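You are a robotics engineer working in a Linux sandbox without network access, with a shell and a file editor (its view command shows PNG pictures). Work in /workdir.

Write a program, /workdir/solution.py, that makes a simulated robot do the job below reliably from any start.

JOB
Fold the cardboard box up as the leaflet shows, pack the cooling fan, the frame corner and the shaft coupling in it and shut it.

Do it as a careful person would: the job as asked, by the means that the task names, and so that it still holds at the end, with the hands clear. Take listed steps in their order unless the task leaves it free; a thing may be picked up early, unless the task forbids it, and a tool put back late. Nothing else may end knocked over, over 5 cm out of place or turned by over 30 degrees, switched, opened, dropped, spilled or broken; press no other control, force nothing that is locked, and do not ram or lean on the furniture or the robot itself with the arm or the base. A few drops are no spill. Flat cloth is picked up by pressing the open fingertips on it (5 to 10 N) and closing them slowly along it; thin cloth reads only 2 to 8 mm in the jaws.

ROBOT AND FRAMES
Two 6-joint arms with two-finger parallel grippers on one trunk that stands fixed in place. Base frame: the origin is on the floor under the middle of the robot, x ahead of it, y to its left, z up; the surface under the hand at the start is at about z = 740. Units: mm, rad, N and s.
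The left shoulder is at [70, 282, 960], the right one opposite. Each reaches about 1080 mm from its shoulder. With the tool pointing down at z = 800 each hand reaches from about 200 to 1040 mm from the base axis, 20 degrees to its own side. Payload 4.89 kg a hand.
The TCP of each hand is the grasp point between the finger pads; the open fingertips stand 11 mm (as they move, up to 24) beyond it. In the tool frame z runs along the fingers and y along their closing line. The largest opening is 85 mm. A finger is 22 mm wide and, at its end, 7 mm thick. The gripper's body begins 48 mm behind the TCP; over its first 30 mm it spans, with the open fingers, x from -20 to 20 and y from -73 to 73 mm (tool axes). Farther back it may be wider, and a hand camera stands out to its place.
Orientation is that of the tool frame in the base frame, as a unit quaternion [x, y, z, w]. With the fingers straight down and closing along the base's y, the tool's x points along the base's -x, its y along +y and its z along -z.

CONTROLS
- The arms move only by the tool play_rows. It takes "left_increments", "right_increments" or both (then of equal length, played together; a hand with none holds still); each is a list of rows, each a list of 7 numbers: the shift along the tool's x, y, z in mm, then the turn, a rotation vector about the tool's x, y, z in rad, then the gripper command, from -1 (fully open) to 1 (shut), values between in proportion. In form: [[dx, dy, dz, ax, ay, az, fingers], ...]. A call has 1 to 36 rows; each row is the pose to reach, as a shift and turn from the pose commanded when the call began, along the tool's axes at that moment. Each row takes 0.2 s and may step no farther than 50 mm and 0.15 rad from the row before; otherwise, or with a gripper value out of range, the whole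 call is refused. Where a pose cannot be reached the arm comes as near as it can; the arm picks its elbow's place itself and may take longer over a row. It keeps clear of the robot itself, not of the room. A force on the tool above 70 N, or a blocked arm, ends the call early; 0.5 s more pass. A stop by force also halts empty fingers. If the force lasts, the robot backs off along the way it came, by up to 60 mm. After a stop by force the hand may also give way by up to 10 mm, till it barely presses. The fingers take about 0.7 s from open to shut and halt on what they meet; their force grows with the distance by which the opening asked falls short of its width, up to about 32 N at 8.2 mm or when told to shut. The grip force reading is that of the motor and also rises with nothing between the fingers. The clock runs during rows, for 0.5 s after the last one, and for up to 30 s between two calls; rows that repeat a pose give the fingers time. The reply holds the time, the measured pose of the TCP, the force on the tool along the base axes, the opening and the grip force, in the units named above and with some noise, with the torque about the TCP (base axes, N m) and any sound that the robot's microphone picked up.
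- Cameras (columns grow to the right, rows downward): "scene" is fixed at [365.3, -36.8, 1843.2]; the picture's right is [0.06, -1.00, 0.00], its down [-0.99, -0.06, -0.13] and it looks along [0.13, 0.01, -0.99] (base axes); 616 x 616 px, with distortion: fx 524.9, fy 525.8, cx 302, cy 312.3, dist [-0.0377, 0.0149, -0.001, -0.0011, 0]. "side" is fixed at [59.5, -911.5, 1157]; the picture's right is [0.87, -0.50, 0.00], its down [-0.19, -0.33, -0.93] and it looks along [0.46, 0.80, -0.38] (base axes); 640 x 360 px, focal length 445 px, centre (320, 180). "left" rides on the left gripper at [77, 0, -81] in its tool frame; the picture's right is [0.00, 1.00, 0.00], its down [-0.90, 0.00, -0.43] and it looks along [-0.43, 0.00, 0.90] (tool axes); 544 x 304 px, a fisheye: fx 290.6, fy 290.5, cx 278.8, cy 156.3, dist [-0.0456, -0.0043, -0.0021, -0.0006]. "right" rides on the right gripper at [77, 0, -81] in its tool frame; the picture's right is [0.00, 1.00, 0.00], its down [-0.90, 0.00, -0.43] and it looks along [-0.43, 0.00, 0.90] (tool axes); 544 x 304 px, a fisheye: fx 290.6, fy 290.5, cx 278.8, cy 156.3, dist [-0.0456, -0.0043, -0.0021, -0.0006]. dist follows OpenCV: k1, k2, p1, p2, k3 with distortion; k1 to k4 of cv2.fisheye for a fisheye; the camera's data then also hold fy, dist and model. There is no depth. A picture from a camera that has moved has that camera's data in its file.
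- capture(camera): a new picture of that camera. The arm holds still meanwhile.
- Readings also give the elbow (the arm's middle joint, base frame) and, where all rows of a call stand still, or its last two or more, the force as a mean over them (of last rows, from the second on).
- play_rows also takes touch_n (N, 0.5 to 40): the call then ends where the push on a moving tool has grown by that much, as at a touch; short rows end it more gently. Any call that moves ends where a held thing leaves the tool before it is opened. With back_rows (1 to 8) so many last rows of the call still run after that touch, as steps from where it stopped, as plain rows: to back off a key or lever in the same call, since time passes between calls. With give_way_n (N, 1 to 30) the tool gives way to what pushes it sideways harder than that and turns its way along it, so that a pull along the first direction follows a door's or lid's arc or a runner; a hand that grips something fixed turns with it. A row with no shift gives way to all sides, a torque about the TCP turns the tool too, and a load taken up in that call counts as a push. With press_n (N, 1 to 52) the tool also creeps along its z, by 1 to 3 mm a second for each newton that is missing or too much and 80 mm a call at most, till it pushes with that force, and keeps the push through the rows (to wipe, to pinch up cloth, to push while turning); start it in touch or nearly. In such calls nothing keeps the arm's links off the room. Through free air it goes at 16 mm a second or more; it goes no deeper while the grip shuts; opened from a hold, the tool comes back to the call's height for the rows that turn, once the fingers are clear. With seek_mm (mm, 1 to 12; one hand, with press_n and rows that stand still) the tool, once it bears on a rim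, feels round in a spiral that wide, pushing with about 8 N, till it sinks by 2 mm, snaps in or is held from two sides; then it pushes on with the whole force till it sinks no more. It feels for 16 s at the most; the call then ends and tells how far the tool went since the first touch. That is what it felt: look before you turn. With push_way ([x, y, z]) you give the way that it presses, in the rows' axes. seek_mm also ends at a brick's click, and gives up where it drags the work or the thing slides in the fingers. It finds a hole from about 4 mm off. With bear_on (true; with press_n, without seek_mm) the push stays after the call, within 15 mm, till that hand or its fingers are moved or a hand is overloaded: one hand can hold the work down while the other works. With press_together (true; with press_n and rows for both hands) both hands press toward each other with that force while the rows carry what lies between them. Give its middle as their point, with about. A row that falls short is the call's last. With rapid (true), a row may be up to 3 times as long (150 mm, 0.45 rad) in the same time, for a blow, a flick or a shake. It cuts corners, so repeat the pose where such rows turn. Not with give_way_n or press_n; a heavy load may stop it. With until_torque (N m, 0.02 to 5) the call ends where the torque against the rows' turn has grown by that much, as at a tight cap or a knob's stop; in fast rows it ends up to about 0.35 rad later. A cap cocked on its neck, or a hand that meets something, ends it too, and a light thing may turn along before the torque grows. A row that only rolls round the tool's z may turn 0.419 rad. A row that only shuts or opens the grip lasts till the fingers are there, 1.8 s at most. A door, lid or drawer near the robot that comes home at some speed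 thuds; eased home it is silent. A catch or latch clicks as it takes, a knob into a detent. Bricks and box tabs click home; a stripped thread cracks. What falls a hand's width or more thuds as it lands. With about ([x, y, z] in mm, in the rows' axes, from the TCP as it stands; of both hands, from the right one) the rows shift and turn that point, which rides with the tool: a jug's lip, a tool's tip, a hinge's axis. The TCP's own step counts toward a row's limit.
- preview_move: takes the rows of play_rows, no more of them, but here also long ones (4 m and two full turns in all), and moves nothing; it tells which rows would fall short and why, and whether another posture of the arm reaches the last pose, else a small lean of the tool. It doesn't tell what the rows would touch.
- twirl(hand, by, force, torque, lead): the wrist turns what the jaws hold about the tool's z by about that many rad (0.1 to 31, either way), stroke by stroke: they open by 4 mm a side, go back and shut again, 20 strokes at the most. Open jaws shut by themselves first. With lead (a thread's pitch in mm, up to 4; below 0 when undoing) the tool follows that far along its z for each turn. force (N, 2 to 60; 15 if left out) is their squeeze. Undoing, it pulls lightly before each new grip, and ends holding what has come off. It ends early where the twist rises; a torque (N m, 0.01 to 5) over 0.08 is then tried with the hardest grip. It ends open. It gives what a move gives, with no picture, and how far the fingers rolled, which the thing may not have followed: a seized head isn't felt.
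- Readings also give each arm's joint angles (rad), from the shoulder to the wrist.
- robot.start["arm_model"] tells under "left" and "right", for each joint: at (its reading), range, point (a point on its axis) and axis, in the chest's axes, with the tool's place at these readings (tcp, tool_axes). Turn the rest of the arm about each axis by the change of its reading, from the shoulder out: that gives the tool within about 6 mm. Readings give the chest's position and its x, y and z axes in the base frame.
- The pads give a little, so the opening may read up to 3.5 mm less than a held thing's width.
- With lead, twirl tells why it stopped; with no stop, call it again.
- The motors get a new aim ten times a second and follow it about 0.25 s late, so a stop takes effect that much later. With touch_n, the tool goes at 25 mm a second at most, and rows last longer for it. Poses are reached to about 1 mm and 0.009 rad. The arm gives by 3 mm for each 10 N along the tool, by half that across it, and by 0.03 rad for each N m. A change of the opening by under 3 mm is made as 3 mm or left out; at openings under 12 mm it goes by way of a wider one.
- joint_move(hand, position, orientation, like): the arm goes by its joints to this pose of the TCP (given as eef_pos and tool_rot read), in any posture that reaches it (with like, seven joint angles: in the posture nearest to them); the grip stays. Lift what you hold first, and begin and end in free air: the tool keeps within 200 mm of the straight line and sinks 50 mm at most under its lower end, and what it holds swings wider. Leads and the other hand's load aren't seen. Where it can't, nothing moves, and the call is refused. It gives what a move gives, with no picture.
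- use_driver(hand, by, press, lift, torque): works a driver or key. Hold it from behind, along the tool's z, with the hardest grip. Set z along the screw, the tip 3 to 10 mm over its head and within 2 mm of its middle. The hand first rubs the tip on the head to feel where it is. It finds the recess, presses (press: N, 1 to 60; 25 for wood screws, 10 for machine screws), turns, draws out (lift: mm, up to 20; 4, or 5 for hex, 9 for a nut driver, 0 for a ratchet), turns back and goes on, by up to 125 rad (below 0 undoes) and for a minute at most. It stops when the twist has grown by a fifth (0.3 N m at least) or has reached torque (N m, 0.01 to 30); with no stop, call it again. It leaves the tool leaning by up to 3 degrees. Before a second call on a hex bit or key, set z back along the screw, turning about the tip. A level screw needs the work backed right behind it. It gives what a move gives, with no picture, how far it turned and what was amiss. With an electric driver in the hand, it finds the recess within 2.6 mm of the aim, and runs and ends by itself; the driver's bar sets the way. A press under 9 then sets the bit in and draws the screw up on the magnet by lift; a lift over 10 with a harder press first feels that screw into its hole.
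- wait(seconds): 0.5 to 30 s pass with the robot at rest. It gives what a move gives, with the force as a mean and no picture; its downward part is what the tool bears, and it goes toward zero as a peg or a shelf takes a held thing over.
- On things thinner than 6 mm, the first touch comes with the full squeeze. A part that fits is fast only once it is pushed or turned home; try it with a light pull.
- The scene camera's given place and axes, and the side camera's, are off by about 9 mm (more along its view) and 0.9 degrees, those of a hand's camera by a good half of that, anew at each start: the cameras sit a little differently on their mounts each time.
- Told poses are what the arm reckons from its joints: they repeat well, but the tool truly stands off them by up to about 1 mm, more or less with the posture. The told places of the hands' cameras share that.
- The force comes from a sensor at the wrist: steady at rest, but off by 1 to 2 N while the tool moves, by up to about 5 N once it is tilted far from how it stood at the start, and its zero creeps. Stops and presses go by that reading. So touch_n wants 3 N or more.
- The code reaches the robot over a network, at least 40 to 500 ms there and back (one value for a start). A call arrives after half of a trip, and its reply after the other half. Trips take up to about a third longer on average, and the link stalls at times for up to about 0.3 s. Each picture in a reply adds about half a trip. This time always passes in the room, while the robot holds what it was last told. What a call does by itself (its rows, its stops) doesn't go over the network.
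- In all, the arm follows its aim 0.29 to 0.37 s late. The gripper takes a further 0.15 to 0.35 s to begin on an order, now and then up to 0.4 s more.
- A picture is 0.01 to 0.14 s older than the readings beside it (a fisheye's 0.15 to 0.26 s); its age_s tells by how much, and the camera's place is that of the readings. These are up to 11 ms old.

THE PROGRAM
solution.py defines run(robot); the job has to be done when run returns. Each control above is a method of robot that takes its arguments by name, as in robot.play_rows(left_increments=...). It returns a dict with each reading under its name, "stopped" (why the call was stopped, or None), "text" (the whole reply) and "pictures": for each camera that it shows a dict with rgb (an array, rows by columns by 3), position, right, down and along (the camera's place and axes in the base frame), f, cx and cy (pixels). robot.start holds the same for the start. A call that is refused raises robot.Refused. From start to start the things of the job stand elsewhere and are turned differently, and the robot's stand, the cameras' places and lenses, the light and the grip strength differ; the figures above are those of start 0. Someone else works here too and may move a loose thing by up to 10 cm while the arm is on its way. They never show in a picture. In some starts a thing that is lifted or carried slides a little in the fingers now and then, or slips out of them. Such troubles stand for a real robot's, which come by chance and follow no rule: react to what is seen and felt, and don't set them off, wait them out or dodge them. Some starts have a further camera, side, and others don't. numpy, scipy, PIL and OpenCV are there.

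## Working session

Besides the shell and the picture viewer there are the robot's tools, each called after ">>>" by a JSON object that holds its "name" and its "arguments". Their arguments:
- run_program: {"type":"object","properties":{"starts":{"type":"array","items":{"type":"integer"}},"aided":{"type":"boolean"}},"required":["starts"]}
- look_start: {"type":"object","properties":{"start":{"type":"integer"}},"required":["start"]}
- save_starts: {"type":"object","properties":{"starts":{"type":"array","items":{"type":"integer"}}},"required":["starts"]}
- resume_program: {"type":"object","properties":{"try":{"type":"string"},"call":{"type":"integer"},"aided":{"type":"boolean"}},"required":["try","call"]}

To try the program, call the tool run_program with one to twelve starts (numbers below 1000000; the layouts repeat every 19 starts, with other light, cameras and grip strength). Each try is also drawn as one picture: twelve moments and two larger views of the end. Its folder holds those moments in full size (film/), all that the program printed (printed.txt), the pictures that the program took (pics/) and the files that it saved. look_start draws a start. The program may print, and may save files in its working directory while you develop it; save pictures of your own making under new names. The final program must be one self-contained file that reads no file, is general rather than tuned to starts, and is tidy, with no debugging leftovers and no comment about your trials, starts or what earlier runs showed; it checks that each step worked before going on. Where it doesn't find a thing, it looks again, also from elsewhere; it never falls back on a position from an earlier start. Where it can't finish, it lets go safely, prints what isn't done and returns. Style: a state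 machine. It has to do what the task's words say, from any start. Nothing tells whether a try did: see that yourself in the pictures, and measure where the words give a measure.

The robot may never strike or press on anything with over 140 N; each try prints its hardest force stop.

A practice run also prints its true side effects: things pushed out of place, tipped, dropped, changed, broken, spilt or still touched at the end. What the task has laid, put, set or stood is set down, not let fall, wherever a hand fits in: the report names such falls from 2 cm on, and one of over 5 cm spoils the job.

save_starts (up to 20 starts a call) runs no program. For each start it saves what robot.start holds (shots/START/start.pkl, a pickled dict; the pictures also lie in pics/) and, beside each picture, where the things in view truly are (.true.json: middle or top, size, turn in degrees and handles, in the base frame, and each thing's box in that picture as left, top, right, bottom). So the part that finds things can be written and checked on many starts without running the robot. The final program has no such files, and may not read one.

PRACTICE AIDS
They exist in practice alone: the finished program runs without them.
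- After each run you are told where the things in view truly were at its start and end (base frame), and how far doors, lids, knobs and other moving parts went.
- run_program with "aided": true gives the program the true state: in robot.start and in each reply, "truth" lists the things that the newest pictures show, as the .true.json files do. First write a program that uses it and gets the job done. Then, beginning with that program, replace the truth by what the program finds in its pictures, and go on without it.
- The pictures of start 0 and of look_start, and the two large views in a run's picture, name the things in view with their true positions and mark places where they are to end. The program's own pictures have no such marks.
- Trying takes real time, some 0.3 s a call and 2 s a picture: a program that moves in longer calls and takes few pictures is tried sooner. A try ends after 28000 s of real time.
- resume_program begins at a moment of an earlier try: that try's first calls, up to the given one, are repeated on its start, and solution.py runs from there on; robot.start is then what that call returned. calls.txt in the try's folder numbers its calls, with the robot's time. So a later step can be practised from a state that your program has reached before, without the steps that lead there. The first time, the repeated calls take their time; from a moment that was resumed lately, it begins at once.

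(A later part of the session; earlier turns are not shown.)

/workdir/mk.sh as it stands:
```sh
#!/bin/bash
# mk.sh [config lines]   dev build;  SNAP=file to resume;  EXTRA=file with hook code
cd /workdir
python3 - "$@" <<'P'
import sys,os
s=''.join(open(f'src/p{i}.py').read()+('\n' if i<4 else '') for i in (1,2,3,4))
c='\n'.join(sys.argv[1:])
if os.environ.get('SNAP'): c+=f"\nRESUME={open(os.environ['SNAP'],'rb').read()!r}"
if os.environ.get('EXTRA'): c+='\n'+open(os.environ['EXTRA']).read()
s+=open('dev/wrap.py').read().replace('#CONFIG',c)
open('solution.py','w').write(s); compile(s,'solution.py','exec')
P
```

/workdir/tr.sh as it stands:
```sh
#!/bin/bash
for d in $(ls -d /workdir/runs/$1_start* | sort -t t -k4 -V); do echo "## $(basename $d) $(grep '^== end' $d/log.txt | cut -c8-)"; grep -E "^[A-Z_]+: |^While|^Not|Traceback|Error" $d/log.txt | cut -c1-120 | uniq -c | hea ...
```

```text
truly, parts that move: cardboard box left front ear turns from 90 (shut) to 0 (open) degrees: -0 at the start, -48.6 to 156.9 on the way, 84.8 at the end; cardboard box left side turns from 90 (shut) to 0 (open) degrees: 0 at the start, 0 to 151 on the way, 88.8 at the end; cardboard box left back ear turns from 90 (shut) to 0 (open) degrees: 0 at the start, -48.5 to 156.7 on the way, 84.8 at the end; cardboard box front wall turns from 90 (shut) to 0 (open) degrees: -0 at the start, -0 to 0.4 on the way, 0.4 at the end; cardboard box wall top turns from 90 (shut) to 0 (open) degrees: -0 at the start, -0 to -0 on the way, -0 at the end; cardboard box inner wall turns from 90 (shut) to 0 (open) degrees: -0 at the start, -0 to -0 on the way, -0 at the end; cardboard box back wall turns from 90 (shut) to 0 (open) degrees: -0 at the start, -0 to 0.4 on the way, 0.1 at the end; cardboard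 box lid turns from 90 (shut) to 0 (open) degrees: 0 at the start, -0.4 to 0 on the way, -0.2 at the end

start 103: the program ran to its end; ended at 724 s after 297 calls; force stops 0; side effects: none; picture: runs/056_start103/film.png
truly, at the start (base frame, mm): cardboard box middle [431.0, -305.0, 741.0], turned -145.0 degrees; cooling fan middle [339.0, 105.0, 758.0], turned 86.0 degrees; cardboard box inside top [432.0, -306.0, 743.0], turned -145.0 degrees; frame corner middle [422.0, 89.0, 762.0], turned 72.0 degrees; shaft coupling middle [506.0, 74.0, 763.0], turned 80.0 degrees; cardboard box back wall middle [493.0, -395.0, 741.0], turned to -0.0 degrees (shut 90.0, open 0.0); cardboard box left back ear middle [594.0, -323.0, 741.0], turned to 0.0 degrees (shut 90.0, open 0.0); cardboard box left side middle [533.0, -234.0, 741.0], turned to 0.0 degrees (shut 90.0, open 0.0); cardboard box lid middle [552.0, -480.0, 741.0], turned to 0.0 degrees (shut 90.0, open 0.0); cardboard box left lid wing middle [647.0, -418.0, 741.0], turned to 0.0 degrees (shut 90.0, open 0.0); spares board middle [422.0, 89.0, 744.0], turned 80.0 degrees; cardboard box front wall middle [368.0, -215.0, 741.0], turned to -0.0 degrees (shut 90.0, open 0.0); cardboard box right back ear middle [390.0, -464.0, 741.0], turned to 0.0 degrees (shut 90.0, open 0.0); cardboard box left front ear middle [471.0, -146.0, 741.0], turned to -0.0 degrees (shut 90.0, open 0.0); cardboard box right side middle [329.0, -376.0, 741.0], turned to 0.0 degrees (shut 90.0, open 0.0); cardboard box leaflet middle [797.0, -274.0, 873.0], turned -92.0 degrees
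truly, at the end (base frame, mm): cardboard box middle [498.0, -272.0, 741.0], turned -170.0 degrees; cooling fan middle [549.0, -266.0, 753.0], turned 99.0 degrees; cardboard box inside top [499.0, -274.0, 743.0], turned -170.0 degrees; frame corner middle [496.0, -256.0, 757.0], turned 99.0 degrees; shaft coupling middle [446.0, -284.0, 758.0], turned 87.0 degrees; cardboard box wall top middle [484.0, -195.0, 797.0], turned to 88.8 degrees (shut 90.0, open 0.0); cardboard box lid middle [500.0, -279.0, 798.0], turned to 91.1 degrees (shut 90.0, open 0.0); cardboard box lid flap middle [486.0, -203.0, 777.0], turned to 88.5 degrees (shut 90.0, open 0.0); cardboard box right front ear middle [418.0, -207.0, 769.0], turned to 89.6 degrees (shut 90.0, open 0.0); cardboard box inner wall middle [485.0, -198.0, 770.0], turned to 90.4 degrees (shut 90.0, open 0.0); cardboard box front wall middle [484.0, -191.0, 769.0], turned to 89.5 degrees (shut 90.0, open 0.0); cardboard box right lid wing middle [409.0, -291.0, 777.0], turned to 92.3 degrees (shut 90.0, open 0.0); cardboard box left front ear middle [551.0, -183.0, 769.0], turned to 89.6 degrees (shut 90.0, open 0.0); cardboard box right side middle [403.0, -289.0, 769.0], turned to 89.5 degrees (shut 90.0, open 0.0); cardboard box left lid wing middle [588.0, -259.0, 777.0], turned to 93.0 degrees (shut 90.0, open 0.0); cardboard box left side middle [593.0, -255.0, 769.0], turned to 89.7 degrees (shut 90.0, open 0.0)
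truly, parts that move: cardboard box back wall turns from 90 (shut) to 0 (open) degrees: -0 at the start, -0.3 to 90.5 on the way, 87.6 at the end; cardboard box left back ear turns from 90 (shut) to 0 (open) degrees: 0 at the start, -58.1 to 157 on the way, 89.5 at the end; cardboard box left side turns from 90 (shut) to 0 (open) degrees: 0 at the start, 0 to 152.9 on the way, 89.7 at the end; cardboard box lid turns from 90 (shut) to 0 (open) degrees: 0 at the start, -0.8 to 91.1 on the way, 91.1 at the end; cardboard box left lid wing turns from 90 (shut) to 0 (open) degrees: 0 at the start, 0 to 93.9 on the way, 93 at the end; cardboard box front wall turns from 90 (shut) to 0 (open) degrees: -0 at the start, -0 to 90.5 on the way, 89.5 at the end; cardboard box right back ear turns from 90 (shut) to 0 (open) degrees: 0 at the start, -51.7 to 157 on the way, 89.5 at the end; cardboard box left front ear turns from 90 (shut) to 0 (open) degrees: -0 at the start, -58.2 to 157.3 on the way, 89.6 at the end

start 104: the program ran to its end; ended at 704 s after 309 calls; force stops 0; side effects: none; picture: runs/056_start104/film.png
truly, at the start (base frame, mm): cardboard box middle [420.0, -55.0, 741.0], turned -179.0 degrees; cooling fan middle [543.0, 267.0, 758.0], turned -118.0 degrees; cardboard box inside top [420.0, -57.0, 743.0], turned -179.0 degrees; frame corner middle [472.0, 315.0, 762.0], turned -132.0 degrees; shaft coupling middle [402.0, 363.0, 763.0], turned -124.0 degrees; cardboard box left side middle [544.0, -52.0, 741.0], turned to 0.0 degrees (shut 90.0, open 0.0); cardboard box leaflet middle [707.0, -160.0, 873.0], turned -89.0 degrees; cardboard box left front ear middle [541.0, 56.0, 741.0], turned to -0.0 degrees (shut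 90.0, open 0.0); cardboard box left back ear middle [547.0, -160.0, 741.0], turned to 0.0 degrees (shut 90.0, open 0.0); cardboard box front wall middle [417.0, 54.0, 741.0], turned to -0.0 degrees (shut 90.0, open 0.0); cardboard box wall top middle [416.0, 85.0, 741.0], turned to -0.0 degrees (shut 90.0, open 0.0); spares board middle [472.0, 315.0, 744.0], turned -124.0 degrees; printed cone middle [910.0, 480.0, 775.0], turned -90.0 degrees; cardboard box inner wall middle [415.0, 115.0, 741.0], turned to -0.0 degrees (shut 90.0, open 0.0); trial print middle [930.0, 400.0, 785.0], turned -76.0 degrees; cardboard box back wall middle [423.0, -164.0, 741.0], turned to -0.0 degrees (shut 90.0, open 0.0)
truly, at the end (base frame, mm): cardboard box middle [439.0, 67.0, 741.0], turned -180.0 degrees; cooling fan middle [489.0, 63.0, 753.0], turned -91.0 degrees; cardboard box inside top [439.0, 65.0, 743.0], turned -180.0 degrees; frame corner middle [434.0, 45.0, 757.0], turned -90.0 degrees; shaft coupling middle [385.0, 63.0, 758.0], turned -124.0 degrees; cardboard box wall top middle [438.0, 146.0, 796.0], turned to 91.9 degrees (shut 90.0, open 0.0); cardboard box lid middle [439.0, 60.0, 797.0], turned to 91.9 degrees (shut 90.0, open 0.0); cardboard box lid flap middle [438.0, 137.0, 775.0], turned to 87.8 degrees (shut 90.0, open 0.0); cardboard box right front ear middle [371.0, 145.0, 769.0], turned to 89.6 degrees (shut 90.0, open 0.0); cardboard box front wall middle [438.0, 149.0, 769.0], turned to 89.5 degrees (shut 90.0, open 0.0); cardboard box inner wall middle [438.0, 142.0, 769.0], turned to 87.4 degrees (shut 90.0, open 0.0); cardboard box right lid wing middle [348.0, 63.0, 776.0], turned to 92.7 degrees (shut 90.0, open 0.0); cardboard box right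 side middle [342.0, 67.0, 769.0], turned to 89.4 degrees (shut 90.0, open 0.0); cardboard box left front ear middle [506.0, 146.0, 769.0], turned to 89.6 degrees (shut 90.0, open 0.0); cardboard box left lid wing middle [530.0, 64.0, 776.0], turned to 93.1 degrees (shut 90.0, open 0.0); cardboard box left side middle [535.0, 67.0, 769.0], turned to 89.4 degrees (shut 90.0, open 0.0)
truly, parts that move: cardboard box left side turns from 90 (shut) to 0 (open) degrees: 0 at the start, 0 to 154 on the way, 89.4 at the end; cardboard box left front ear turns from 90 (shut) to 0 (open) degrees: -0 at the start, -61.1 to 156.9 on the way, 89.6 at the end; cardboard box left back ear turns from 90 (shut) to 0 (open) degrees: 0 at the start, -61.1 to 156.3 on the way, 89.5 at the end; cardboard box front wall turns from 90 (shut) to 0 (open) degrees: -0 at the start, -0 to 90.5 on the way, 89.5 at the end; cardboard box wall top turns from 90 (shut) to 0 (open) degrees: -0 at the start, -0 to 98.1 on the way, 91.9 at the end; cardboard box inner wall turns from 90 (shut) to 0 (open) degrees: -0 at the start, -0 to 107.4 on the way, 87.4 at the end; cardboard box back wall turns from 90 (shut) to 0 (open) degrees: -0 at the start, -0.2 to 90.5 on the way, 87.7 at the end; cardboard box lid turns from 90 (shut) to 0 (open) degrees: 0 at the start, -1.2 to 91.9 on the way, 91.9 at the end

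start 105: the program ran to its end; ended at 789 s after 297 calls; force stops 0; side effects: none; picture: runs/056_start105/film.png
truly, at the start (base frame, mm): cardboard box middle [459.0, -273.0, 741.0], turned -158.0 degrees; cooling fan middle [399.0, 22.0, 758.0], turned 153.0 degrees; cardboard box inside top [460.0, -275.0, 743.0], turned -158.0 degrees; frame corner middle [446.0, 92.0, 762.0], turned 139.0 degrees; shaft coupling middle [493.0, 163.0, 763.0], turned 147.0 degrees; cardboard box back wall middle [501.0, -374.0, 741.0], turned to -0.0 degrees (shut 90.0, open 0.0); cardboard box left back ear middle [615.0, -326.0, 741.0], turned to 0.0 degrees (shut 90.0, open 0.0); cardboard box left lid wing middle [646.0, -431.0, 741.0], turned to 0.0 degrees (shut 90.0, open 0.0); cardboard box lid middle [540.0, -471.0, 741.0], turned to 0.0 degrees (shut 90.0, open 0.0); cardboard box left side middle [574.0, -226.0, 741.0], turned to 0.0 degrees (shut 90.0, open 0.0); spares board middle [446.0, 92.0, 744.0], turned 147.0 degrees; cardboard box right back ear middle [385.0, -420.0, 741.0], turned to 0.0 degrees (shut 90.0, open 0.0); cardboard box leaflet middle [814.0, -221.0, 873.0], turned -107.0 degrees; cardboard box right lid wing middle [437.0, -517.0, 741.0], turned to 0.0 degrees (shut 90.0, open 0.0); cardboard box lid flap middle [578.0, -563.0, 741.0], turned to 0.0 degrees (shut 90.0, open 0.0); cardboard box right side middle [344.0, -320.0, 741.0], turned to 0.0 degrees (shut 90.0, open 0.0)
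truly, at the end (base frame, mm): cardboard box middle [490.0, -285.0, 741.0], turned -171.0 degrees; cooling fan middle [542.0, -280.0, 753.0], turned 99.0 degrees; cardboard box inside top [490.0, -287.0, 743.0], turned -171.0 degrees; frame corner middle [489.0, -268.0, 757.0], turned 98.0 degrees; shaft coupling middle [436.0, -295.0, 758.0], turned 155.0 degrees; cardboard box wall top middle [477.0, -207.0, 797.0], turned to 88.5 degrees (shut 90.0, open 0.0); cardboard box lid middle [491.0, -292.0, 797.0], turned to 91.8 degrees (shut 90.0, open 0.0); cardboard box lid flap middle [478.0, -216.0, 775.0], turned to 87.9 degrees (shut 90.0, open 0.0); cardboard box right front ear middle [410.0, -218.0, 769.0], turned to 89.6 degrees (shut 90.0, open 0.0); cardboard box inner wall middle [477.0, -211.0, 770.0], turned to 90.7 degrees (shut 90.0, open 0.0); cardboard box front wall middle [476.0, -204.0, 769.0], turned to 89.5 degrees (shut 90.0, open 0.0); cardboard box right lid wing middle [400.0, -303.0, 776.0], turned to 92.4 degrees (shut 90.0, open 0.0); cardboard box right side middle [394.0, -301.0, 769.0], turned to 89.5 degrees (shut 90.0, open 0.0); cardboard box left front ear middle [543.0, -197.0, 769.0], turned to 89.6 degrees (shut 90.0, open 0.0); cardboard box left lid wing middle [580.0, -274.0, 776.0], turned to 92.9 degrees (shut 90.0, open 0.0); cardboard box left side middle [585.0, -269.0, 769.0], turned to 90.0 degrees (shut 90.0, open 0.0)
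truly, parts that move: cardboard box back wall turns from 90 (shut) to 0 (open) degrees: -0 at the start, -0 to 90.5 on the way, 87.7 at the end; cardboard box left back ear turns from 90 (shut) to 0 (open) degrees: 0 at the start, -53.3 to 156.8 on the way, 89.5 at the end; cardboard box left lid wing turns from 90 (shut) to 0 (open) degrees: 0 at the start, 0 to 93.8 on the way, 92.9 at the end; cardboard box lid turns from 90 (shut) to 0 (open) degrees: 0 at the start, -1.1 to 91.8 on the way, 91.8 at the end; cardboard box left side turns from 90 (shut) to 0 (open) degrees: 0 at the start, 0 to 151.3 on the way, 90 at the end; cardboard box right back ear turns from 90 (shut) to 0 (open) degrees: 0 at the start, -50.4 to 156.3 on the way, 89.5 at the end; cardboard box right lid wing turns from 90 (shut) to 0 (open) degrees: 0 at the start, 0 to 93.4 on the way, 92.4 at the end; cardboard box lid flap turns from 90 (shut) to 0 (open) degrees: 0 at the start, 0 to 106.5 on the way, 87.9 at the end

start 106: the program ran to its end; ended at 701 s after 299 calls; force stops 0; side effects: none; picture: runs/056_start106/film.png
truly, at the start (base frame, mm): cardboard box middle [382.0, -161.0, 741.0], turned -170.0 degrees; cooling fan middle [387.0, 141.0, 758.0], turned 77.0 degrees; cardboard box inside top [383.0, -163.0, 743.0], turned -170.0 degrees; frame corner middle [467.0, 113.0, 762.0], turned 63.0 degrees; shaft coupling middle [547.0, 85.0, 763.0], turned 71.0 degrees; cardboard box leaflet middle [739.0, -201.0, 873.0], turned -87.0 degrees; spares board middle [467.0, 113.0, 744.0], turned 71.0 degrees; cardboard box left lid wing middle [530.0, -356.0, 741.0], turned to 0.0 degrees (shut 90.0, open 0.0); cardboard box left back ear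 middle [523.0, -246.0, 741.0], turned to 0.0 degrees (shut 90.0, open 0.0); cardboard box lid middle [418.0, -372.0, 741.0], turned to 0.0 degrees (shut 90.0, open 0.0); cardboard box back wall middle [401.0, -269.0, 741.0], turned to -0.0 degrees (shut 90.0, open 0.0); cardboard box left front ear middle [486.0, -34.0, 741.0], turned to -0.0 degrees (shut 90.0, open 0.0); cardboard box left side middle [505.0, -140.0, 741.0], turned to 0.0 degrees (shut 90.0, open 0.0); cardboard box lid flap middle [435.0, -470.0, 741.0], turned to 0.0 degrees (shut 90.0, open 0.0); cardboard box inner wall middle [353.0, 7.0, 741.0], turned to -0.0 degrees (shut 90.0, open 0.0); cardboard box wall top middle [359.0, -23.0, 741.0], turned to -0.0 degrees (shut 90.0, open 0.0)
truly, at the end (base frame, mm): cardboard box middle [479.0, -290.0, 741.0], turned -169.0 degrees; cooling fan middle [529.0, -285.0, 753.0], turned 99.0 degrees; cardboard box inside top [479.0, -291.0, 743.0], turned -169.0 degrees; frame corner middle [476.0, -275.0, 757.0], turned 99.0 degrees; shaft coupling middle [427.0, -303.0, 758.0], turned 82.0 degrees; cardboard box wall top middle [464.0, -212.0, 797.0], turned to 89.4 degrees (shut 90.0, open 0.0); cardboard box lid middle [480.0, -297.0, 799.0], turned to 90.8 degrees (shut 90.0, open 0.0); cardboard box lid flap middle [466.0, -221.0, 778.0], turned to 88.7 degrees (shut 90.0, open 0.0); cardboard box right front ear middle [398.0, -225.0, 769.0], turned to 89.6 degrees (shut 90.0, open 0.0); cardboard box front wall middle [464.0, -209.0, 769.0], turned to 89.5 degrees (shut 90.0, open 0.0); cardboard box inner wall middle [465.0, -216.0, 769.0], turned to 89.8 degrees (shut 90.0, open 0.0); cardboard box right lid wing middle [390.0, -309.0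, 777.0], turned to 92.2 degrees (shut 90.0, open 0.0); cardboard box right side middle [384.0, -307.0, 769.0], turned to 89.5 degrees (shut 90.0, open 0.0); cardboard box left front ear middle [530.0, -200.0, 769.0], turned to 89.6 degrees (shut 90.0, open 0.0); cardboard box left lid wing middle [569.0, -276.0, 778.0], turned to 92.9 degrees (shut 90.0, open 0.0); cardboard box left side middle [574.0, -272.0, 769.0], turned to 89.8 degrees (shut 90.0, open 0.0)
truly, parts that move: cardboard box left lid wing turns from 90 (shut) to 0 (open) degrees: 0 at the start, 0 to 93.9 on the way, 92.9 at the end; cardboard box left back ear turns from 90 (shut) to 0 (open) degrees: 0 at the start, -60.1 to 157 on the way, 89.5 at the end; cardboard box lid turns from 90 (shut) to 0 (open) degrees: 0 at the start, -0.9 to 90.8 on the way, 90.8 at the end; cardboard box back wall turns from 90 (shut) to 0 (open) degrees: -0 at the start, -0 to 90.5 on the way, 87.6 at the end; cardboard box left front ear turns from 90 (shut) to 0 (open) degrees: -0 at the start, -60.2 to 156.4 on the way, 89.6 at the end; cardboard box left side turns from 90 (shut) to 0 (open) degrees: 0 at the start, 0 to 153.8 on the way, 89.8 at the end; cardboard box lid flap turns from 90 (shut) to 0 (open) degrees: 0 at the start, 0 to 106.6 on the way, 88.7 at the end; cardboard box inner wall turns from 90 (shut) to 0 (open) degrees: -0 at the start, -0 to 108.3 on the way, 89.8 at the end

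start 107: the program ran to its end; ended at 758 s after 292 calls; force stops 0; side effects: none; picture: runs/056_start107/film.png
truly, at the start (base frame, mm): cardboard box middle [397.0, -55.0, 741.0], turned 179.0 degrees; cooling fan middle [353.0, 381.0, 758.0], turned 21.0 degrees; cardboard box inside top [397.0, -57.0, 743.0], turned 179.0 degrees; frame corner middle [375.0, 299.0, 762.0], turned 7.0 degrees; shaft coupling middle [397.0, 216.0, 763.0], turned 15.0 degrees; cardboard box leaflet middle [778.0, -12.0, 873.0], turned -96.0 degrees; cardboard box left side middle [522.0, -58.0, 741.0], turned to 0.0 degrees (shut 90.0, open 0.0); cardboard box left front ear middle [524.0, 50.0, 741.0], turned to -0.0 degrees (shut 90.0, open 0.0); spares board middle [375.0, 299.0, 744.0], turned 15.0 degrees; cardboard box left back ear middle [519.0, -166.0, 741.0], turned to 0.0 degrees (shut 90.0, open 0.0); cardboard box front wall middle [400.0, 54.0, 741.0], turned to -0.0 degrees (shut 90.0, open 0.0); cardboard box wall top middle [400.0, 85.0, 741.0], turned to -0.0 degrees (shut 90.0, open 0.0); cardboard box inner wall middle [401.0, 115.0, 741.0], turned to 0.0 degrees (shut 90.0, open 0.0); cardboard box back wall middle [395.0, -165.0, 741.0], turned to -0.0 degrees (shut 90.0, open 0.0); cardboard box left lid wing middle [506.0, -274.0, 741.0], turned to 0.0 degrees (shut 90.0, open 0.0); cardboard box right side middle [273.0, -53.0, 741.0], turned to 0.0 degrees (shut 90.0, open 0.0)
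truly, at the end (base frame, mm): cardboard box middle [524.0, -35.0, 741.0], turned 170.0 degrees; cooling fan middle [574.0, -49.0, 753.0], turned 79.0 degrees; cardboard box inside top [524.0, -37.0, 743.0], turned 170.0 degrees; frame corner middle [523.0, -57.0, 757.0], turned -11.0 degrees; shaft coupling middle [471.0, -30.0, 758.0], turned 3.0 degrees; cardboard box wall top middle [539.0, 42.0, 797.0], turned to 87.7 degrees (shut 90.0, open 0.0); cardboard box lid middle [523.0, -42.0, 797.0], turned to 91.6 degrees (shut 90.0, open 0.0); cardboard box lid flap middle [537.0, 34.0, 775.0], turned to 88.1 degrees (shut 90.0, open 0.0); cardboard box right front ear middle [472.0, 54.0, 769.0], turned to 89.6 degrees (shut 90.0, open 0.0); cardboard box inner wall middle [538.0, 39.0, 770.0], turned to 91.5 degrees (shut 90.0, open 0.0); cardboard box front wall middle [539.0, 46.0, 769.0], turned to 89.5 degrees (shut 90.0, open 0.0); cardboard box right lid wing middle [434.0, -22.0, 776.0], turned to 91.6 degrees (shut 90.0, open 0.0); cardboard box right side middle [429.0, -17.0, 769.0], turned to 89.3 degrees (shut 90.0, open 0.0); cardboard box left front ear middle [605.0, 30.0, 769.0], turned to 89.6 degrees (shut 90.0, open 0.0); cardboard box left lid wing middle [613.0, -55.0, 776.0], turned to 92.7 degrees (shut 90.0, open 0.0); cardboard box left side middle [620.0, -52.0, 769.0], turned to 89.6 degrees (shut 90.0, open 0.0)
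truly, parts that move: cardboard box left side turns from 90 (shut) to 0 (open) degrees: 0 at the start, 0 to 152.9 on the way, 89.6 at the end; cardboard box left front ear turns from 90 (shut) to 0 (open) degrees: -0 at the start, -58 to 157.2 on the way, 89.6 at the end; cardboard box left back ear turns from 90 (shut) to 0 (open) degrees: 0 at the start, -57.9 to 156.7 on the way, 89.5 at the end; cardboard box front wall turns from 90 (shut) to 0 (open) degrees: -0 at the start, -0 to 90.4 on the way, 89.5 at the end; cardboard box wall top turns from 90 (shut) to 0 (open) degrees: -0 at the start, -0 to 98 on the way, 87.7 at the end; cardboard box inner wall turns from 90 (shut) to 0 (open) degrees: 0 at the start, 0 to 109.4 on the way, 91.5 at the end; cardboard box back wall turns from 90 (shut) to 0 (open) degrees: -0 at the start, -0.1 to 90.4 on the way, 87.7 at the end; cardboard box left lid wing turns from 90 (shut) to 0 (open) degrees: 0 at the start, 0 to 93.7 on the way, 92.7 at the end

start 108: the program ran to its end; ended at 692 s after 277 calls; force stops 0; side effects: none; picture: runs/056_start108/film.png
truly, at the start (base frame, mm): cardboard box middle [512.0, -221.0, 741.0], turned -165.0 degrees; cooling fan middle [727.0, 126.0, 758.0], turned -74.0 degrees; cardboard box inside top [512.0, -222.0, 743.0], turned -165.0 degrees; frame corner middle [643.0, 111.0, 762.0], turned -88.0 degrees; shaft coupling middle [559.0, 96.0, 763.0], turned -80.0 degrees; cardboard box leaflet middle [853.0, -261.0, 873.0], turned -72.0 degrees; cardboard box left back ear middle [660.0, -292.0, 741.0], turned to 0.0 degrees (shut 90.0, open 0.0); cardboard box left side middle [632.0, -188.0, 741.0], turned to 0.0 degrees (shut 90.0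, open 0.0); cardboard box left lid wing middle [678.0, -400.0, 741.0], turned to 0.0 degrees (shut 90.0, open 0.0); cardboard box back wall middle [541.0, -326.0, 741.0], turned to -0.0 degrees (shut 90.0, open 0.0); cardboard box lid middle [568.0, -426.0, 741.0], turned to 0.0 degrees (shut 90.0, open 0.0); cardboard box left front ear middle [603.0, -84.0, 741.0], turned to -0.0 degrees (shut 90.0, open 0.0); spares board middle [643.0, 111.0, 744.0], turned -80.0 degrees; cardboard box lid flap middle [594.0, -522.0, 741.0], turned to 0.0 degrees (shut 90.0, open 0.0); cardboard box front wall middle [483.0, -115.0, 741.0], turned to -0.0 degrees (shut 90.0, open 0.0); cardboard box right back ear middle [421.0, -357.0, 741.0], turned to 0.0 degrees (shut 90.0, open 0.0)
truly, at the end (base frame, mm): cardboard box middle [555.0, -259.0, 741.0], turned 180.0 degrees; cooling fan middle [610.0, -264.0, 753.0], turned -90.0 degrees; cardboard box inside top [555.0, -261.0, 743.0], turned 180.0 degrees; frame corner middle [554.0, -281.0, 757.0], turned -91.0 degrees; shaft coupling middle [502.0, -263.0, 758.0], turned -80.0 degrees; cardboard box wall top middle [555.0, -180.0, 796.0], turned to 90.5 degrees (shut 90.0, open 0.0); cardboard box lid middle [555.0, -266.0, 799.0], turned to 90.8 degrees (shut 90.0, open 0.0); cardboard box lid flap middle [555.0, -189.0, 778.0], turned to 88.7 degrees (shut 90.0, open 0.0); cardboard box right front ear middle [488.0, -181.0, 769.0], turned to 89.6 degrees (shut 90.0, open 0.0); cardboard box front wall middle [555.0, -177.0, 769.0], turned to 89.5 degrees (shut 90.0, open 0.0); cardboard box inner wall middle [555.0, -184.0, 769.0], turned to 88.7 degrees (shut 90.0, open 0.0); cardboard box right lid wing middle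 [464.0, -262.0, 777.0], turned to 92.2 degrees (shut 90.0, open 0.0); cardboard box right side middle [458.0, -259.0, 769.0], turned to 89.5 degrees (shut 90.0, open 0.0); cardboard box left front ear middle [622.0, -181.0, 769.0], turned to 89.6 degrees (shut 90.0, open 0.0); cardboard box left lid wing middle [646.0, -262.0, 777.0], turned to 92.8 degrees (shut 90.0, open 0.0); cardboard box left side middle [652.0, -259.0, 769.0], turned to 89.8 degrees (shut 90.0, open 0.0)
truly, parts that move: cardboard box left back ear turns from 90 (shut) to 0 (open) degrees: 0 at the start, -61.1 to 157.3 on the way, 89.5 at the end; cardboard box left side turns from 90 (shut) to 0 (open) degrees: 0 at the start, 0 to 154.1 on the way, 89.8 at the end; cardboard box left lid wing turns from 90 (shut) to 0 (open) degrees: 0 at the start, 0 to 93.8 on the way, 92.8 at the end; cardboard box back wall turns from 90 (shut) to 0 (open) degrees: -0 at the start, -0 to 90.5 on the way, 87.6 at the end; cardboard box lid turns from 90 (shut) to 0 (open) degrees: 0 at the start, -1.2 to 90.8 on the way, 90.8 at the end; cardboard box left front ear turns from 90 (shut) to 0 (open) degrees: -0 at the start, -61.2 to 156.8 on the way, 89.6 at the end; cardboard box lid flap turns from 90 (shut) to 0 (open) degrees: 0 at the start, 0 to 103.2 on the way, 88.7 at the end; cardboard box front wall turns from 90 (shut) to 0 (open) degrees: -0 at the start, -0 to 90.5 on the way, 89.5 at the end

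start 109: the program ran to its end; ended at 676 s after 294 calls; force stops 0; side effects: none; picture: runs/056_start109/film.png
truly, at the start (base frame, mm): cardboard box middle [480.0, -55.0, 741.0], turned -161.0 degrees; cooling fan middle [414.0, 257.0, 758.0], turned 141.0 degrees; cardboard box inside top [480.0, -57.0, 743.0], turned -161.0 degrees; frame corner middle [474.0, 318.0, 762.0], turned 127.0 degrees; shaft coupling middle [534.0, 378.0, 763.0], turned 135.0 degrees; cardboard box left side middle [597.0, -14.0, 741.0], turned to 0.0 degrees (shut 90.0, open 0.0); cardboard box left back ear middle [632.0, -115.0, 741.0], turned to 0.0 degrees (shut 90.0, open 0.0); cardboard box left front ear middle [561.0, 87.0, 741.0], turned to -0.0 degrees (shut 90.0, open 0.0); cardboard box back wall middle [516.0, -158.0, 741.0], turned to -0.0 degrees (shut 90.0, open 0.0); cardboard box front wall middle [443.0, 48.0, 741.0], turned to -0.0 degrees (shut 90.0, open 0.0); cardboard box wall top middle [433.0, 77.0, 741.0], turned to -0.0 degrees (shut 90.0, open 0.0); cardboard box inner wall middle [423.0, 106.0, 741.0], turned to -0.0 degrees (shut 90.0, open 0.0); cardboard box leaflet middle [825.0, -157.0, 873.0], turned -96.0 degrees; cardboard box right side middle [362.0, -97.0, 741.0], turned to 0.0 degrees (shut 90.0, open 0.0); cardboard box left lid wing middle [658.0, -222.0, 741.0], turned to 0.0 degrees (shut 90.0, open 0.0); spares board middle [474.0, 318.0, 744.0], turned 135.0 degrees
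truly, at the end (base frame, mm): cardboard box middle [535.0, -30.0, 741.0], turned 170.0 degrees; cooling fan middle [583.0, -45.0, 753.0], turned 79.0 degrees; cardboard box inside top [535.0, -32.0, 743.0], turned 170.0 degrees; frame corner middle [540.0, -18.0, 757.0], turned 78.0 degrees; shaft coupling middle [483.0, -25.0, 758.0], turned 124.0 degrees; cardboard box wall top middle [550.0, 47.0, 797.0], turned to 87.8 degrees (shut 90.0, open 0.0); cardboard box lid middle [534.0, -37.0, 798.0], turned to 91.5 degrees (shut 90.0, open 0.0); cardboard box lid flap middle [548.0, 39.0, 776.0], turned to 88.1 degrees (shut 90.0, open 0.0); cardboard box right front ear middle [483.0, 59.0, 769.0], turned to 89.6 degrees (shut 90.0, open 0.0); cardboard box inner wall middle [549.0, 43.0, 770.0], turned to 91.4 degrees (shut 90.0, open 0.0); cardboard box front wall middle [550.0, 50.0, 769.0], turned to 89.5 degrees (shut 90.0, open 0.0); cardboard box right lid wing middle [445.0, -17.0, 776.0], turned to 91.7 degrees (shut 90.0, open 0.0); cardboard box right side middle [440.0, -13.0, 769.0], turned to 89.5 degrees (shut 90.0, open 0.0); cardboard box left front ear middle [616.0, 35.0, 769.0], turned to 89.6 degrees (shut 90.0, open 0.0); cardboard box left lid wing middle [624.0, -50.0, 776.0], turned to 92.7 degrees (shut 90.0, open 0.0); cardboard box left side middle [631.0, -48.0, 769.0], turned to 89.6 degrees (shut 90.0, open 0.0)
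truly, parts that move: cardboard box left side turns from 90 (shut) to 0 (open) degrees: 0 at the start, 0 to 152.9 on the way, 89.6 at the end; cardboard box left back ear turns from 90 (shut) to 0 (open) degrees: 0 at the start, -57.9 to 156.7 on the way, 89.5 at the end; cardboard box left front ear turns from 90 (shut) to 0 (open) degrees: -0 at the start, -57.9 to 157.3 on the way, 89.6 at the end; cardboard box back wall turns from 90 (shut) to 0 (open) degrees: -0 at the start, -0 to 90.5 on the way, 87.6 at the end; cardboard box front wall turns from 90 (shut) to 0 (open) degrees: -0 at the start, -0 to 90.5 on the way, 89.5 at the end; cardboard box wall top turns from 90 (shut) to 0 (open) degrees: -0 at the start, -0 to 98.1 on the way, 87.8 at the end; cardboard box inner wall turns from 90 (shut) to 0 (open) degrees: -0 at the start, -0 to 109.2 on the way, 91.4 at the end; cardboard box right side turns from 90 (shut) to 0 (open) degrees: 0 at the start, 0 to 150.4 on the way, 89.5 at the end
```

```bash
cd /workdir; ./tr.sh 056 12; echo; grep -n "^== FRONT_EARS" -A200 runs/056_start102/log.txt | cut -c1-220 | head -80
```

```text
## 056_start100 #319 753s pics 60 {'NEAR_SIDE0': 1, 'NEAR_WING0': 1}
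      1 NEAR_SIDE: the near side panel stands at 0 degrees
      1 NEAR_WING: the edge of the near wing panel is not felt
## 056_start101 #296 839s pics 57 {}
## 056_start102 #174 419s pics 34 {'FRONT_WALL0': 5}
      5 FRONT_WALL: the edge of the inner panel is not felt
      1 Not done: FRONT_WALL, INNER_WALL, BACK_WALL, FAR_WING, FLAP, NEAR_WING, STAND, PACK, SHUT
## 056_start103 #297 724s pics 57 {}
## 056_start104 #309 704s pics 62 {'FRONT_WALL0': 1, 'PACK0': 1}
      1 FRONT_WALL: the edge of the inner panel is not felt
      1 PACK: stopped in row 12 (left hand): the held thing left the tool; the commanded pose is now the measured one
## 056_start105 #297 787s pics 57 {}
## 056_start106 #299 700s pics 58 {}
## 056_start107 #292 757s pics 57 {'PACK1': 1}
      1 PACK: the frame corner is not in the left hand
## 056_start108 #277 691s pics 52 {}
## 056_start109 #294 676s pics 57 {'PACK2': 1}
      1 PACK: the shaft coupling is not in the left hand

15:== FRONT_EARS #80 206s pics 17 
16-  #88 223s fit l q0.80 [80.] [ 463.6 -201.1  -10.3] moved [-0.4  0.9  0.1]    0.1s
17-  #102 278s fit l q0.77 [77.] [ 463.7 -200.8  -10.2] moved [0.1 0.2 0.1]    0.1s
18-== FRONT_WALL #102 278s pics 19 
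19-  #105 280s fit l q0.80 [80.] [ 463.7 -200.9  -10.2] moved [ 0. -0.  0.]    0.1s
20-FRONT_WALL: the edge of the inner panel is not felt
21-  #114 299s fit l+r q0.86 [83. 88.] [ 463.9 -201.3  -10.2] moved [ 0.2 -0.4  0. ]    0.1s
22-== FRONT_WALL #114 299s pics 22 
23-  #120 311s fit l q0.79 [79.] [ 464.1 -200.8  -10.2] moved [0.2 0.4 0. ]    0.1s
24-FRONT_WALL: the edge of the inner panel is not felt
25-  #129 330s fit l+r q0.86 [83. 88.] [ 464.  -201.3  -10.1] moved [-0.1 -0.5  0. ]    0.1s
26-== FRONT_WALL #129 330s pics 25 
27-  #135 341s fit l q0.79 [79.] [ 464.2 -200.8  -10.1] moved [0.3 0.5 0. ]    0.1s
28-FRONT_WALL: the edge of the inner panel is not felt
29-  #144 359s fit l+r q0.85 [82. 87.] [ 464.4 -201.4  -10.1] moved [ 0.2 -0.6  0. ]    0.1s
30-== FRONT_WALL #144 359s pics 28 
31-  #150 371s fit l q0.77 [77.] [ 464.5 -201.   -10.1] moved [0.  0.4 0. ]    0.1s
32-FRONT_WALL: the edge of the inner panel is not felt
33-  #159 390s fit l+r q0.86 [83. 89.] [ 464.5 -201.6  -10.1] moved [-0.  -0.6 -0. ]    0.1s
34-== FRONT_WALL #159 390s pics 31 
35-  #165 401s fit l q0.81 [81.] [ 464.7 -201.2  -10. ] moved [0.3 0.4 0.1]    0.1s
36-FRONT_WALL: the edge of the inner panel is not felt
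37-  #174 419s fit l+r q0.85 [83. 88.] [ 465.1 -201.7  -10. ] moved [ 0.4 -0.5 -0. ]    0.1s
38-Not done: FRONT_WALL, INNER_WALL, BACK_WALL, FAR_WING, FLAP, NEAR_WING, STAND, PACK, SHUT
39-== end #174 419s pics 34 {'FRONT_WALL0': 5}
```

View /workdir/runs/056_start102/film.png

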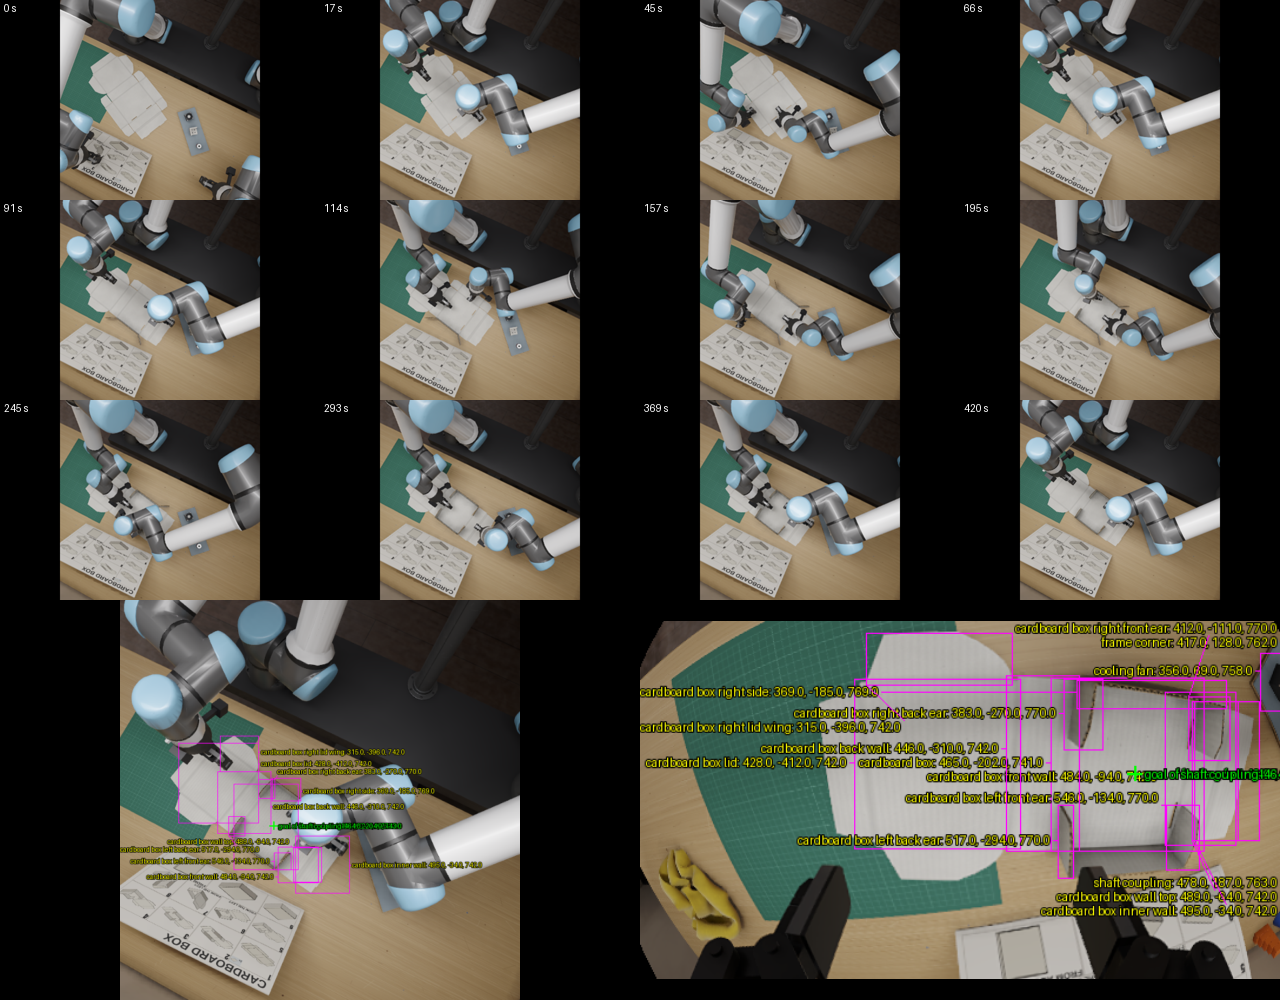

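```bash
cd /workdir; ls runs/056_start102/*.b64; SNAP=runs/056_start102/snap_102_FRONT_WALL.b64 ./mk.sh "VERBOSE=2" "STOP='INNER_WALL'" "Job.ATTEMPTS=2"; sed -n 100,116p runs/056_start102/calls.txt | cut -c1-200
```

```text
runs/056_start102/snap_102_FRONT_WALL.b64
runs/056_start102/snap_114_FRONT_WALL.b64
runs/056_start102/snap_11_FAR_SIDE.b64
runs/056_start102/snap_129_FRONT_WALL.b64
runs/056_start102/snap_144_FRONT_WALL.b64
runs/056_start102/snap_159_FRONT_WALL.b64
runs/056_start102/snap_28_NEAR_SIDE.b64
runs/056_start102/snap_58_BACK_EARS.b64
runs/056_start102/snap_80_FRONT_EARS.b64
100 275.5 s play_rows
101 277.8 s play_rows
102 278.0 s capture
103 278.4 s preview_move
104 280.4 s play_rows
105 280.7 s capture
106 283.3 s play_rows
107 285.7 s play_rows
108 287.7 s play_rows
109 289.3 s play_rows
110 293.2 s play_rows
111 296.8 s play_rows
112 299.4 s play_rows
113 299.6 s capture
114 300.0 s capture
115 300.4 s preview_move
116 303.3 s play_rows
```

>>> {"name": "resume_program", "arguments": {"try": "056_start102", "call": 102, "aided": true}}

```text
start 102: the program ran to its end; ended at 305 s after 13 calls; force stops 0; side effects: spares is still touched; picture: runs/057_start102/film.png
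truly, at the start (base frame, mm): cardboard box middle [423.0, -250.0, 741.0], turned 155.0 degrees; cooling fan middle [356.0, 69.0, 758.0], turned 140.0 degrees; cardboard box inside top [423.0, -251.0, 743.0], turned 155.0 degrees; frame corner middle [417.0, 128.0, 762.0], turned 126.0 degrees; shaft coupling middle [478.0, 187.0, 763.0], turned 134.0 degrees; cardboard box leaflet middle [743.0, -226.0, 873.0], turned -88.0 degrees; cardboard box left front ear middle [581.0, -205.0, 741.0], turned to -0.0 degrees (shut 90.0, open 0.0); cardboard box left side middle [536.0, -302.0, 741.0], turned to 0.0 degrees (shut 90.0, open 0.0); spares board middle [417.0, 128.0, 744.0], turned 134.0 degrees; cardboard box left back ear middle [490.0, -400.0, 741.0], turned to 0.0 degrees (shut 90.0, open 0.0); cardboard box front wall middle [470.0, -151.0, 741.0], turned to -0.0 degrees (shut 90.0, open 0.0); cardboard box wall top middle [483.0, -123.0, 741.0], turned to -0.0 degrees (shut 90.0, open 0.0); cardboard box inner wall middle [496.0, -95.0, 741.0], turned to -0.0 degrees (shut 90.0, open 0.0); trial print middle [930.0, 250.0, 785.0], turned -76.0 degrees; printed cone middle [910.0, 330.0, 775.0], turned -90.0 degrees; cardboard box back wall middle [377.0, -349.0, 741.0], turned to -0.0 degrees (shut 90.0, open 0.0)
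truly, at the end (base frame, mm): cardboard box middle [464.0, -202.0, 741.0], turned 170.0 degrees; cooling fan middle [356.0, 69.0, 758.0], turned 140.0 degrees; cardboard box inside top [464.0, -203.0, 743.0], turned 170.0 degrees; frame corner middle [417.0, 128.0, 762.0], turned 126.0 degrees; shaft coupling middle [478.0, 187.0, 763.0], turned 134.0 degrees; cardboard box back wall middle [445.0, -309.0, 741.0], turned to 0.3 degrees (shut 90.0, open 0.0); cardboard box left back ear middle [517.0, -293.0, 770.0], turned to 84.8 degrees (shut 90.0, open 0.0); cardboard box right back ear middle [382.0, -269.0, 770.0], turned to 84.9 degrees (shut 90.0, open 0.0); cardboard box left side middle [560.0, -219.0, 769.0], turned to 87.7 degrees (shut 90.0, open 0.0); cardboard box right side middle [368.0, -184.0, 769.0], turned to 87.1 degrees (shut 90.0, open 0.0); cardboard box lid middle [426.0, -412.0, 742.0], turned to -0.3 degrees (shut 90.0, open 0.0); cardboard box left front ear middle [545.0, -134.0, 770.0], turned to 84.9 degrees (shut 90.0, open 0.0); cardboard box right front ear middle [411.0, -110.0, 770.0], turned to 84.9 degrees (shut 90.0, open 0.0); cardboard box front wall middle [482.0, -102.0, 761.0], turned to 44.9 degrees (shut 90.0, open 0.0); cardboard box inner wall middle [487.0, -74.0, 813.0], turned to 4.7 degrees (shut 90.0, open 0.0); cardboard box wall top middle [485.0, -82.0, 784.0], turned to 26.4 degrees (shut 90.0, open 0.0)
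truly, parts that move: cardboard box left front ear turns from 90 (shut) to 0 (open) degrees: -0 at the start, -48.6 to 156.9 on the way, 84.9 at the end; cardboard box left side turns from 90 (shut) to 0 (open) degrees: 0 at the start, 0 to 151 on the way, 87.7 at the end; cardboard box left back ear turns from 90 (shut) to 0 (open) degrees: 0 at the start, -48.5 to 156.7 on the way, 84.8 at the end; cardboard box front wall turns from 90 (shut) to 0 (open) degrees: -0 at the start, -0 to 44.9 on the way, 44.9 at the end; cardboard box wall top turns from 90 (shut) to 0 (open) degrees: -0 at the start, -0 to 30.6 on the way, 26.4 at the end; cardboard box inner wall turns from 90 (shut) to 0 (open) degrees: -0 at the start, -0 to 17 on the way, 4.7 at the end; cardboard box back wall turns from 90 (shut) to 0 (open) degrees: -0 at the start, -0 to 0.4 on the way, 0.3 at the end; cardboard box lid turns from 90 (shut) to 0 (open) degrees: 0 at the start, -0.4 to 0 on the way, -0.3 at the end
```

```bash
cd /workdir; cut -c1-260 runs/057_start102/log.txt; ls runs/056_start102; cat runs/056_start102/printed.txt | head; sed -n 104,112p runs/057_start102/calls.txt
```

```text
== FRONT_WALL #0 278s pics 0 F.back ear=85 N.back ear=85 F.side=89 N.side=88 F.front ear=85 N.front ear=85
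    #2 280s R [  1.4 -46.3   3.8] F[-4.8  0.3 42.7] w0    
  #3 280s fit l q0.75 [75.] [ 463.9 -200.7  -10.2] moved [0.2 0.1 0. ] err [-0.1  0.3 -0.2]   0.1s
    #4 283s L [  0.2 189.8  49.4] F[0.4 0.9 0. ] w30    
    #5 286s L [ -0.4 190.8  10.1] F[0.3 1.2 0.5] w30    
    #6 288s L [ -0.7 190.7   3. ] F[0.5 0.7 0.4] w30 stopped in row 6 (left hand): touch   
    #7 289s L [  0.9 179.8   2.8] F[ 0.1  5.5 -0.2] w31    
    #8 291s L [  0.8 158.3  50. ] F[2.3 8.5 3.2] w32  front=3 inner=17 rim=31  
    #9 293s L [ -0.4 191.   33.9] F[ 0.4  1.3 -0.5] w30  front=0 inner=2 rim=9  
    #10 295s L [ -0.4 179.7   8. ] F[ 0.5  1.8 -0.5] w30    
    #11 302s L [  0.6 109.4 170. ] F[ 0.2  1.  -0.2] w30  front=45 inner=5 rim=26  
    #12 305s L [-40.2 120.  235. ] F[ 0.2  0.7 -0.1] w85    
  #13 305s fit l q0.81 [81.] [ 465.6 -200.3  -10.4] moved [ 1.7  0.4 -0.2] err [ 1.6  1.7 -0.4]   0.1s
== INNER_WALL #13 305s pics 2 
== end #13 305s pics 2 {}
calls.txt
film
film.png
log.txt
pics
printed.txt
snap_102_FRONT_WALL.b64
snap_114_FRONT_WALL.b64
snap_11_FAR_SIDE.b64
snap_129_FRONT_WALL.b64
snap_144_FRONT_WALL.b64
snap_159_FRONT_WALL.b64
snap_28_NEAR_SIDE.b64
snap_58_BACK_EARS.b64
snap_80_FRONT_EARS.b64
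solution.py
104 280.4 s play_rows
105 280.6 s capture
106 283.2 s play_rows
107 285.6 s play_rows
108 287.6 s play_rows
109 289.2 s play_rows
110 291.4 s play_rows
111 292.6 s play_rows
112 294.9 s play_rows
```

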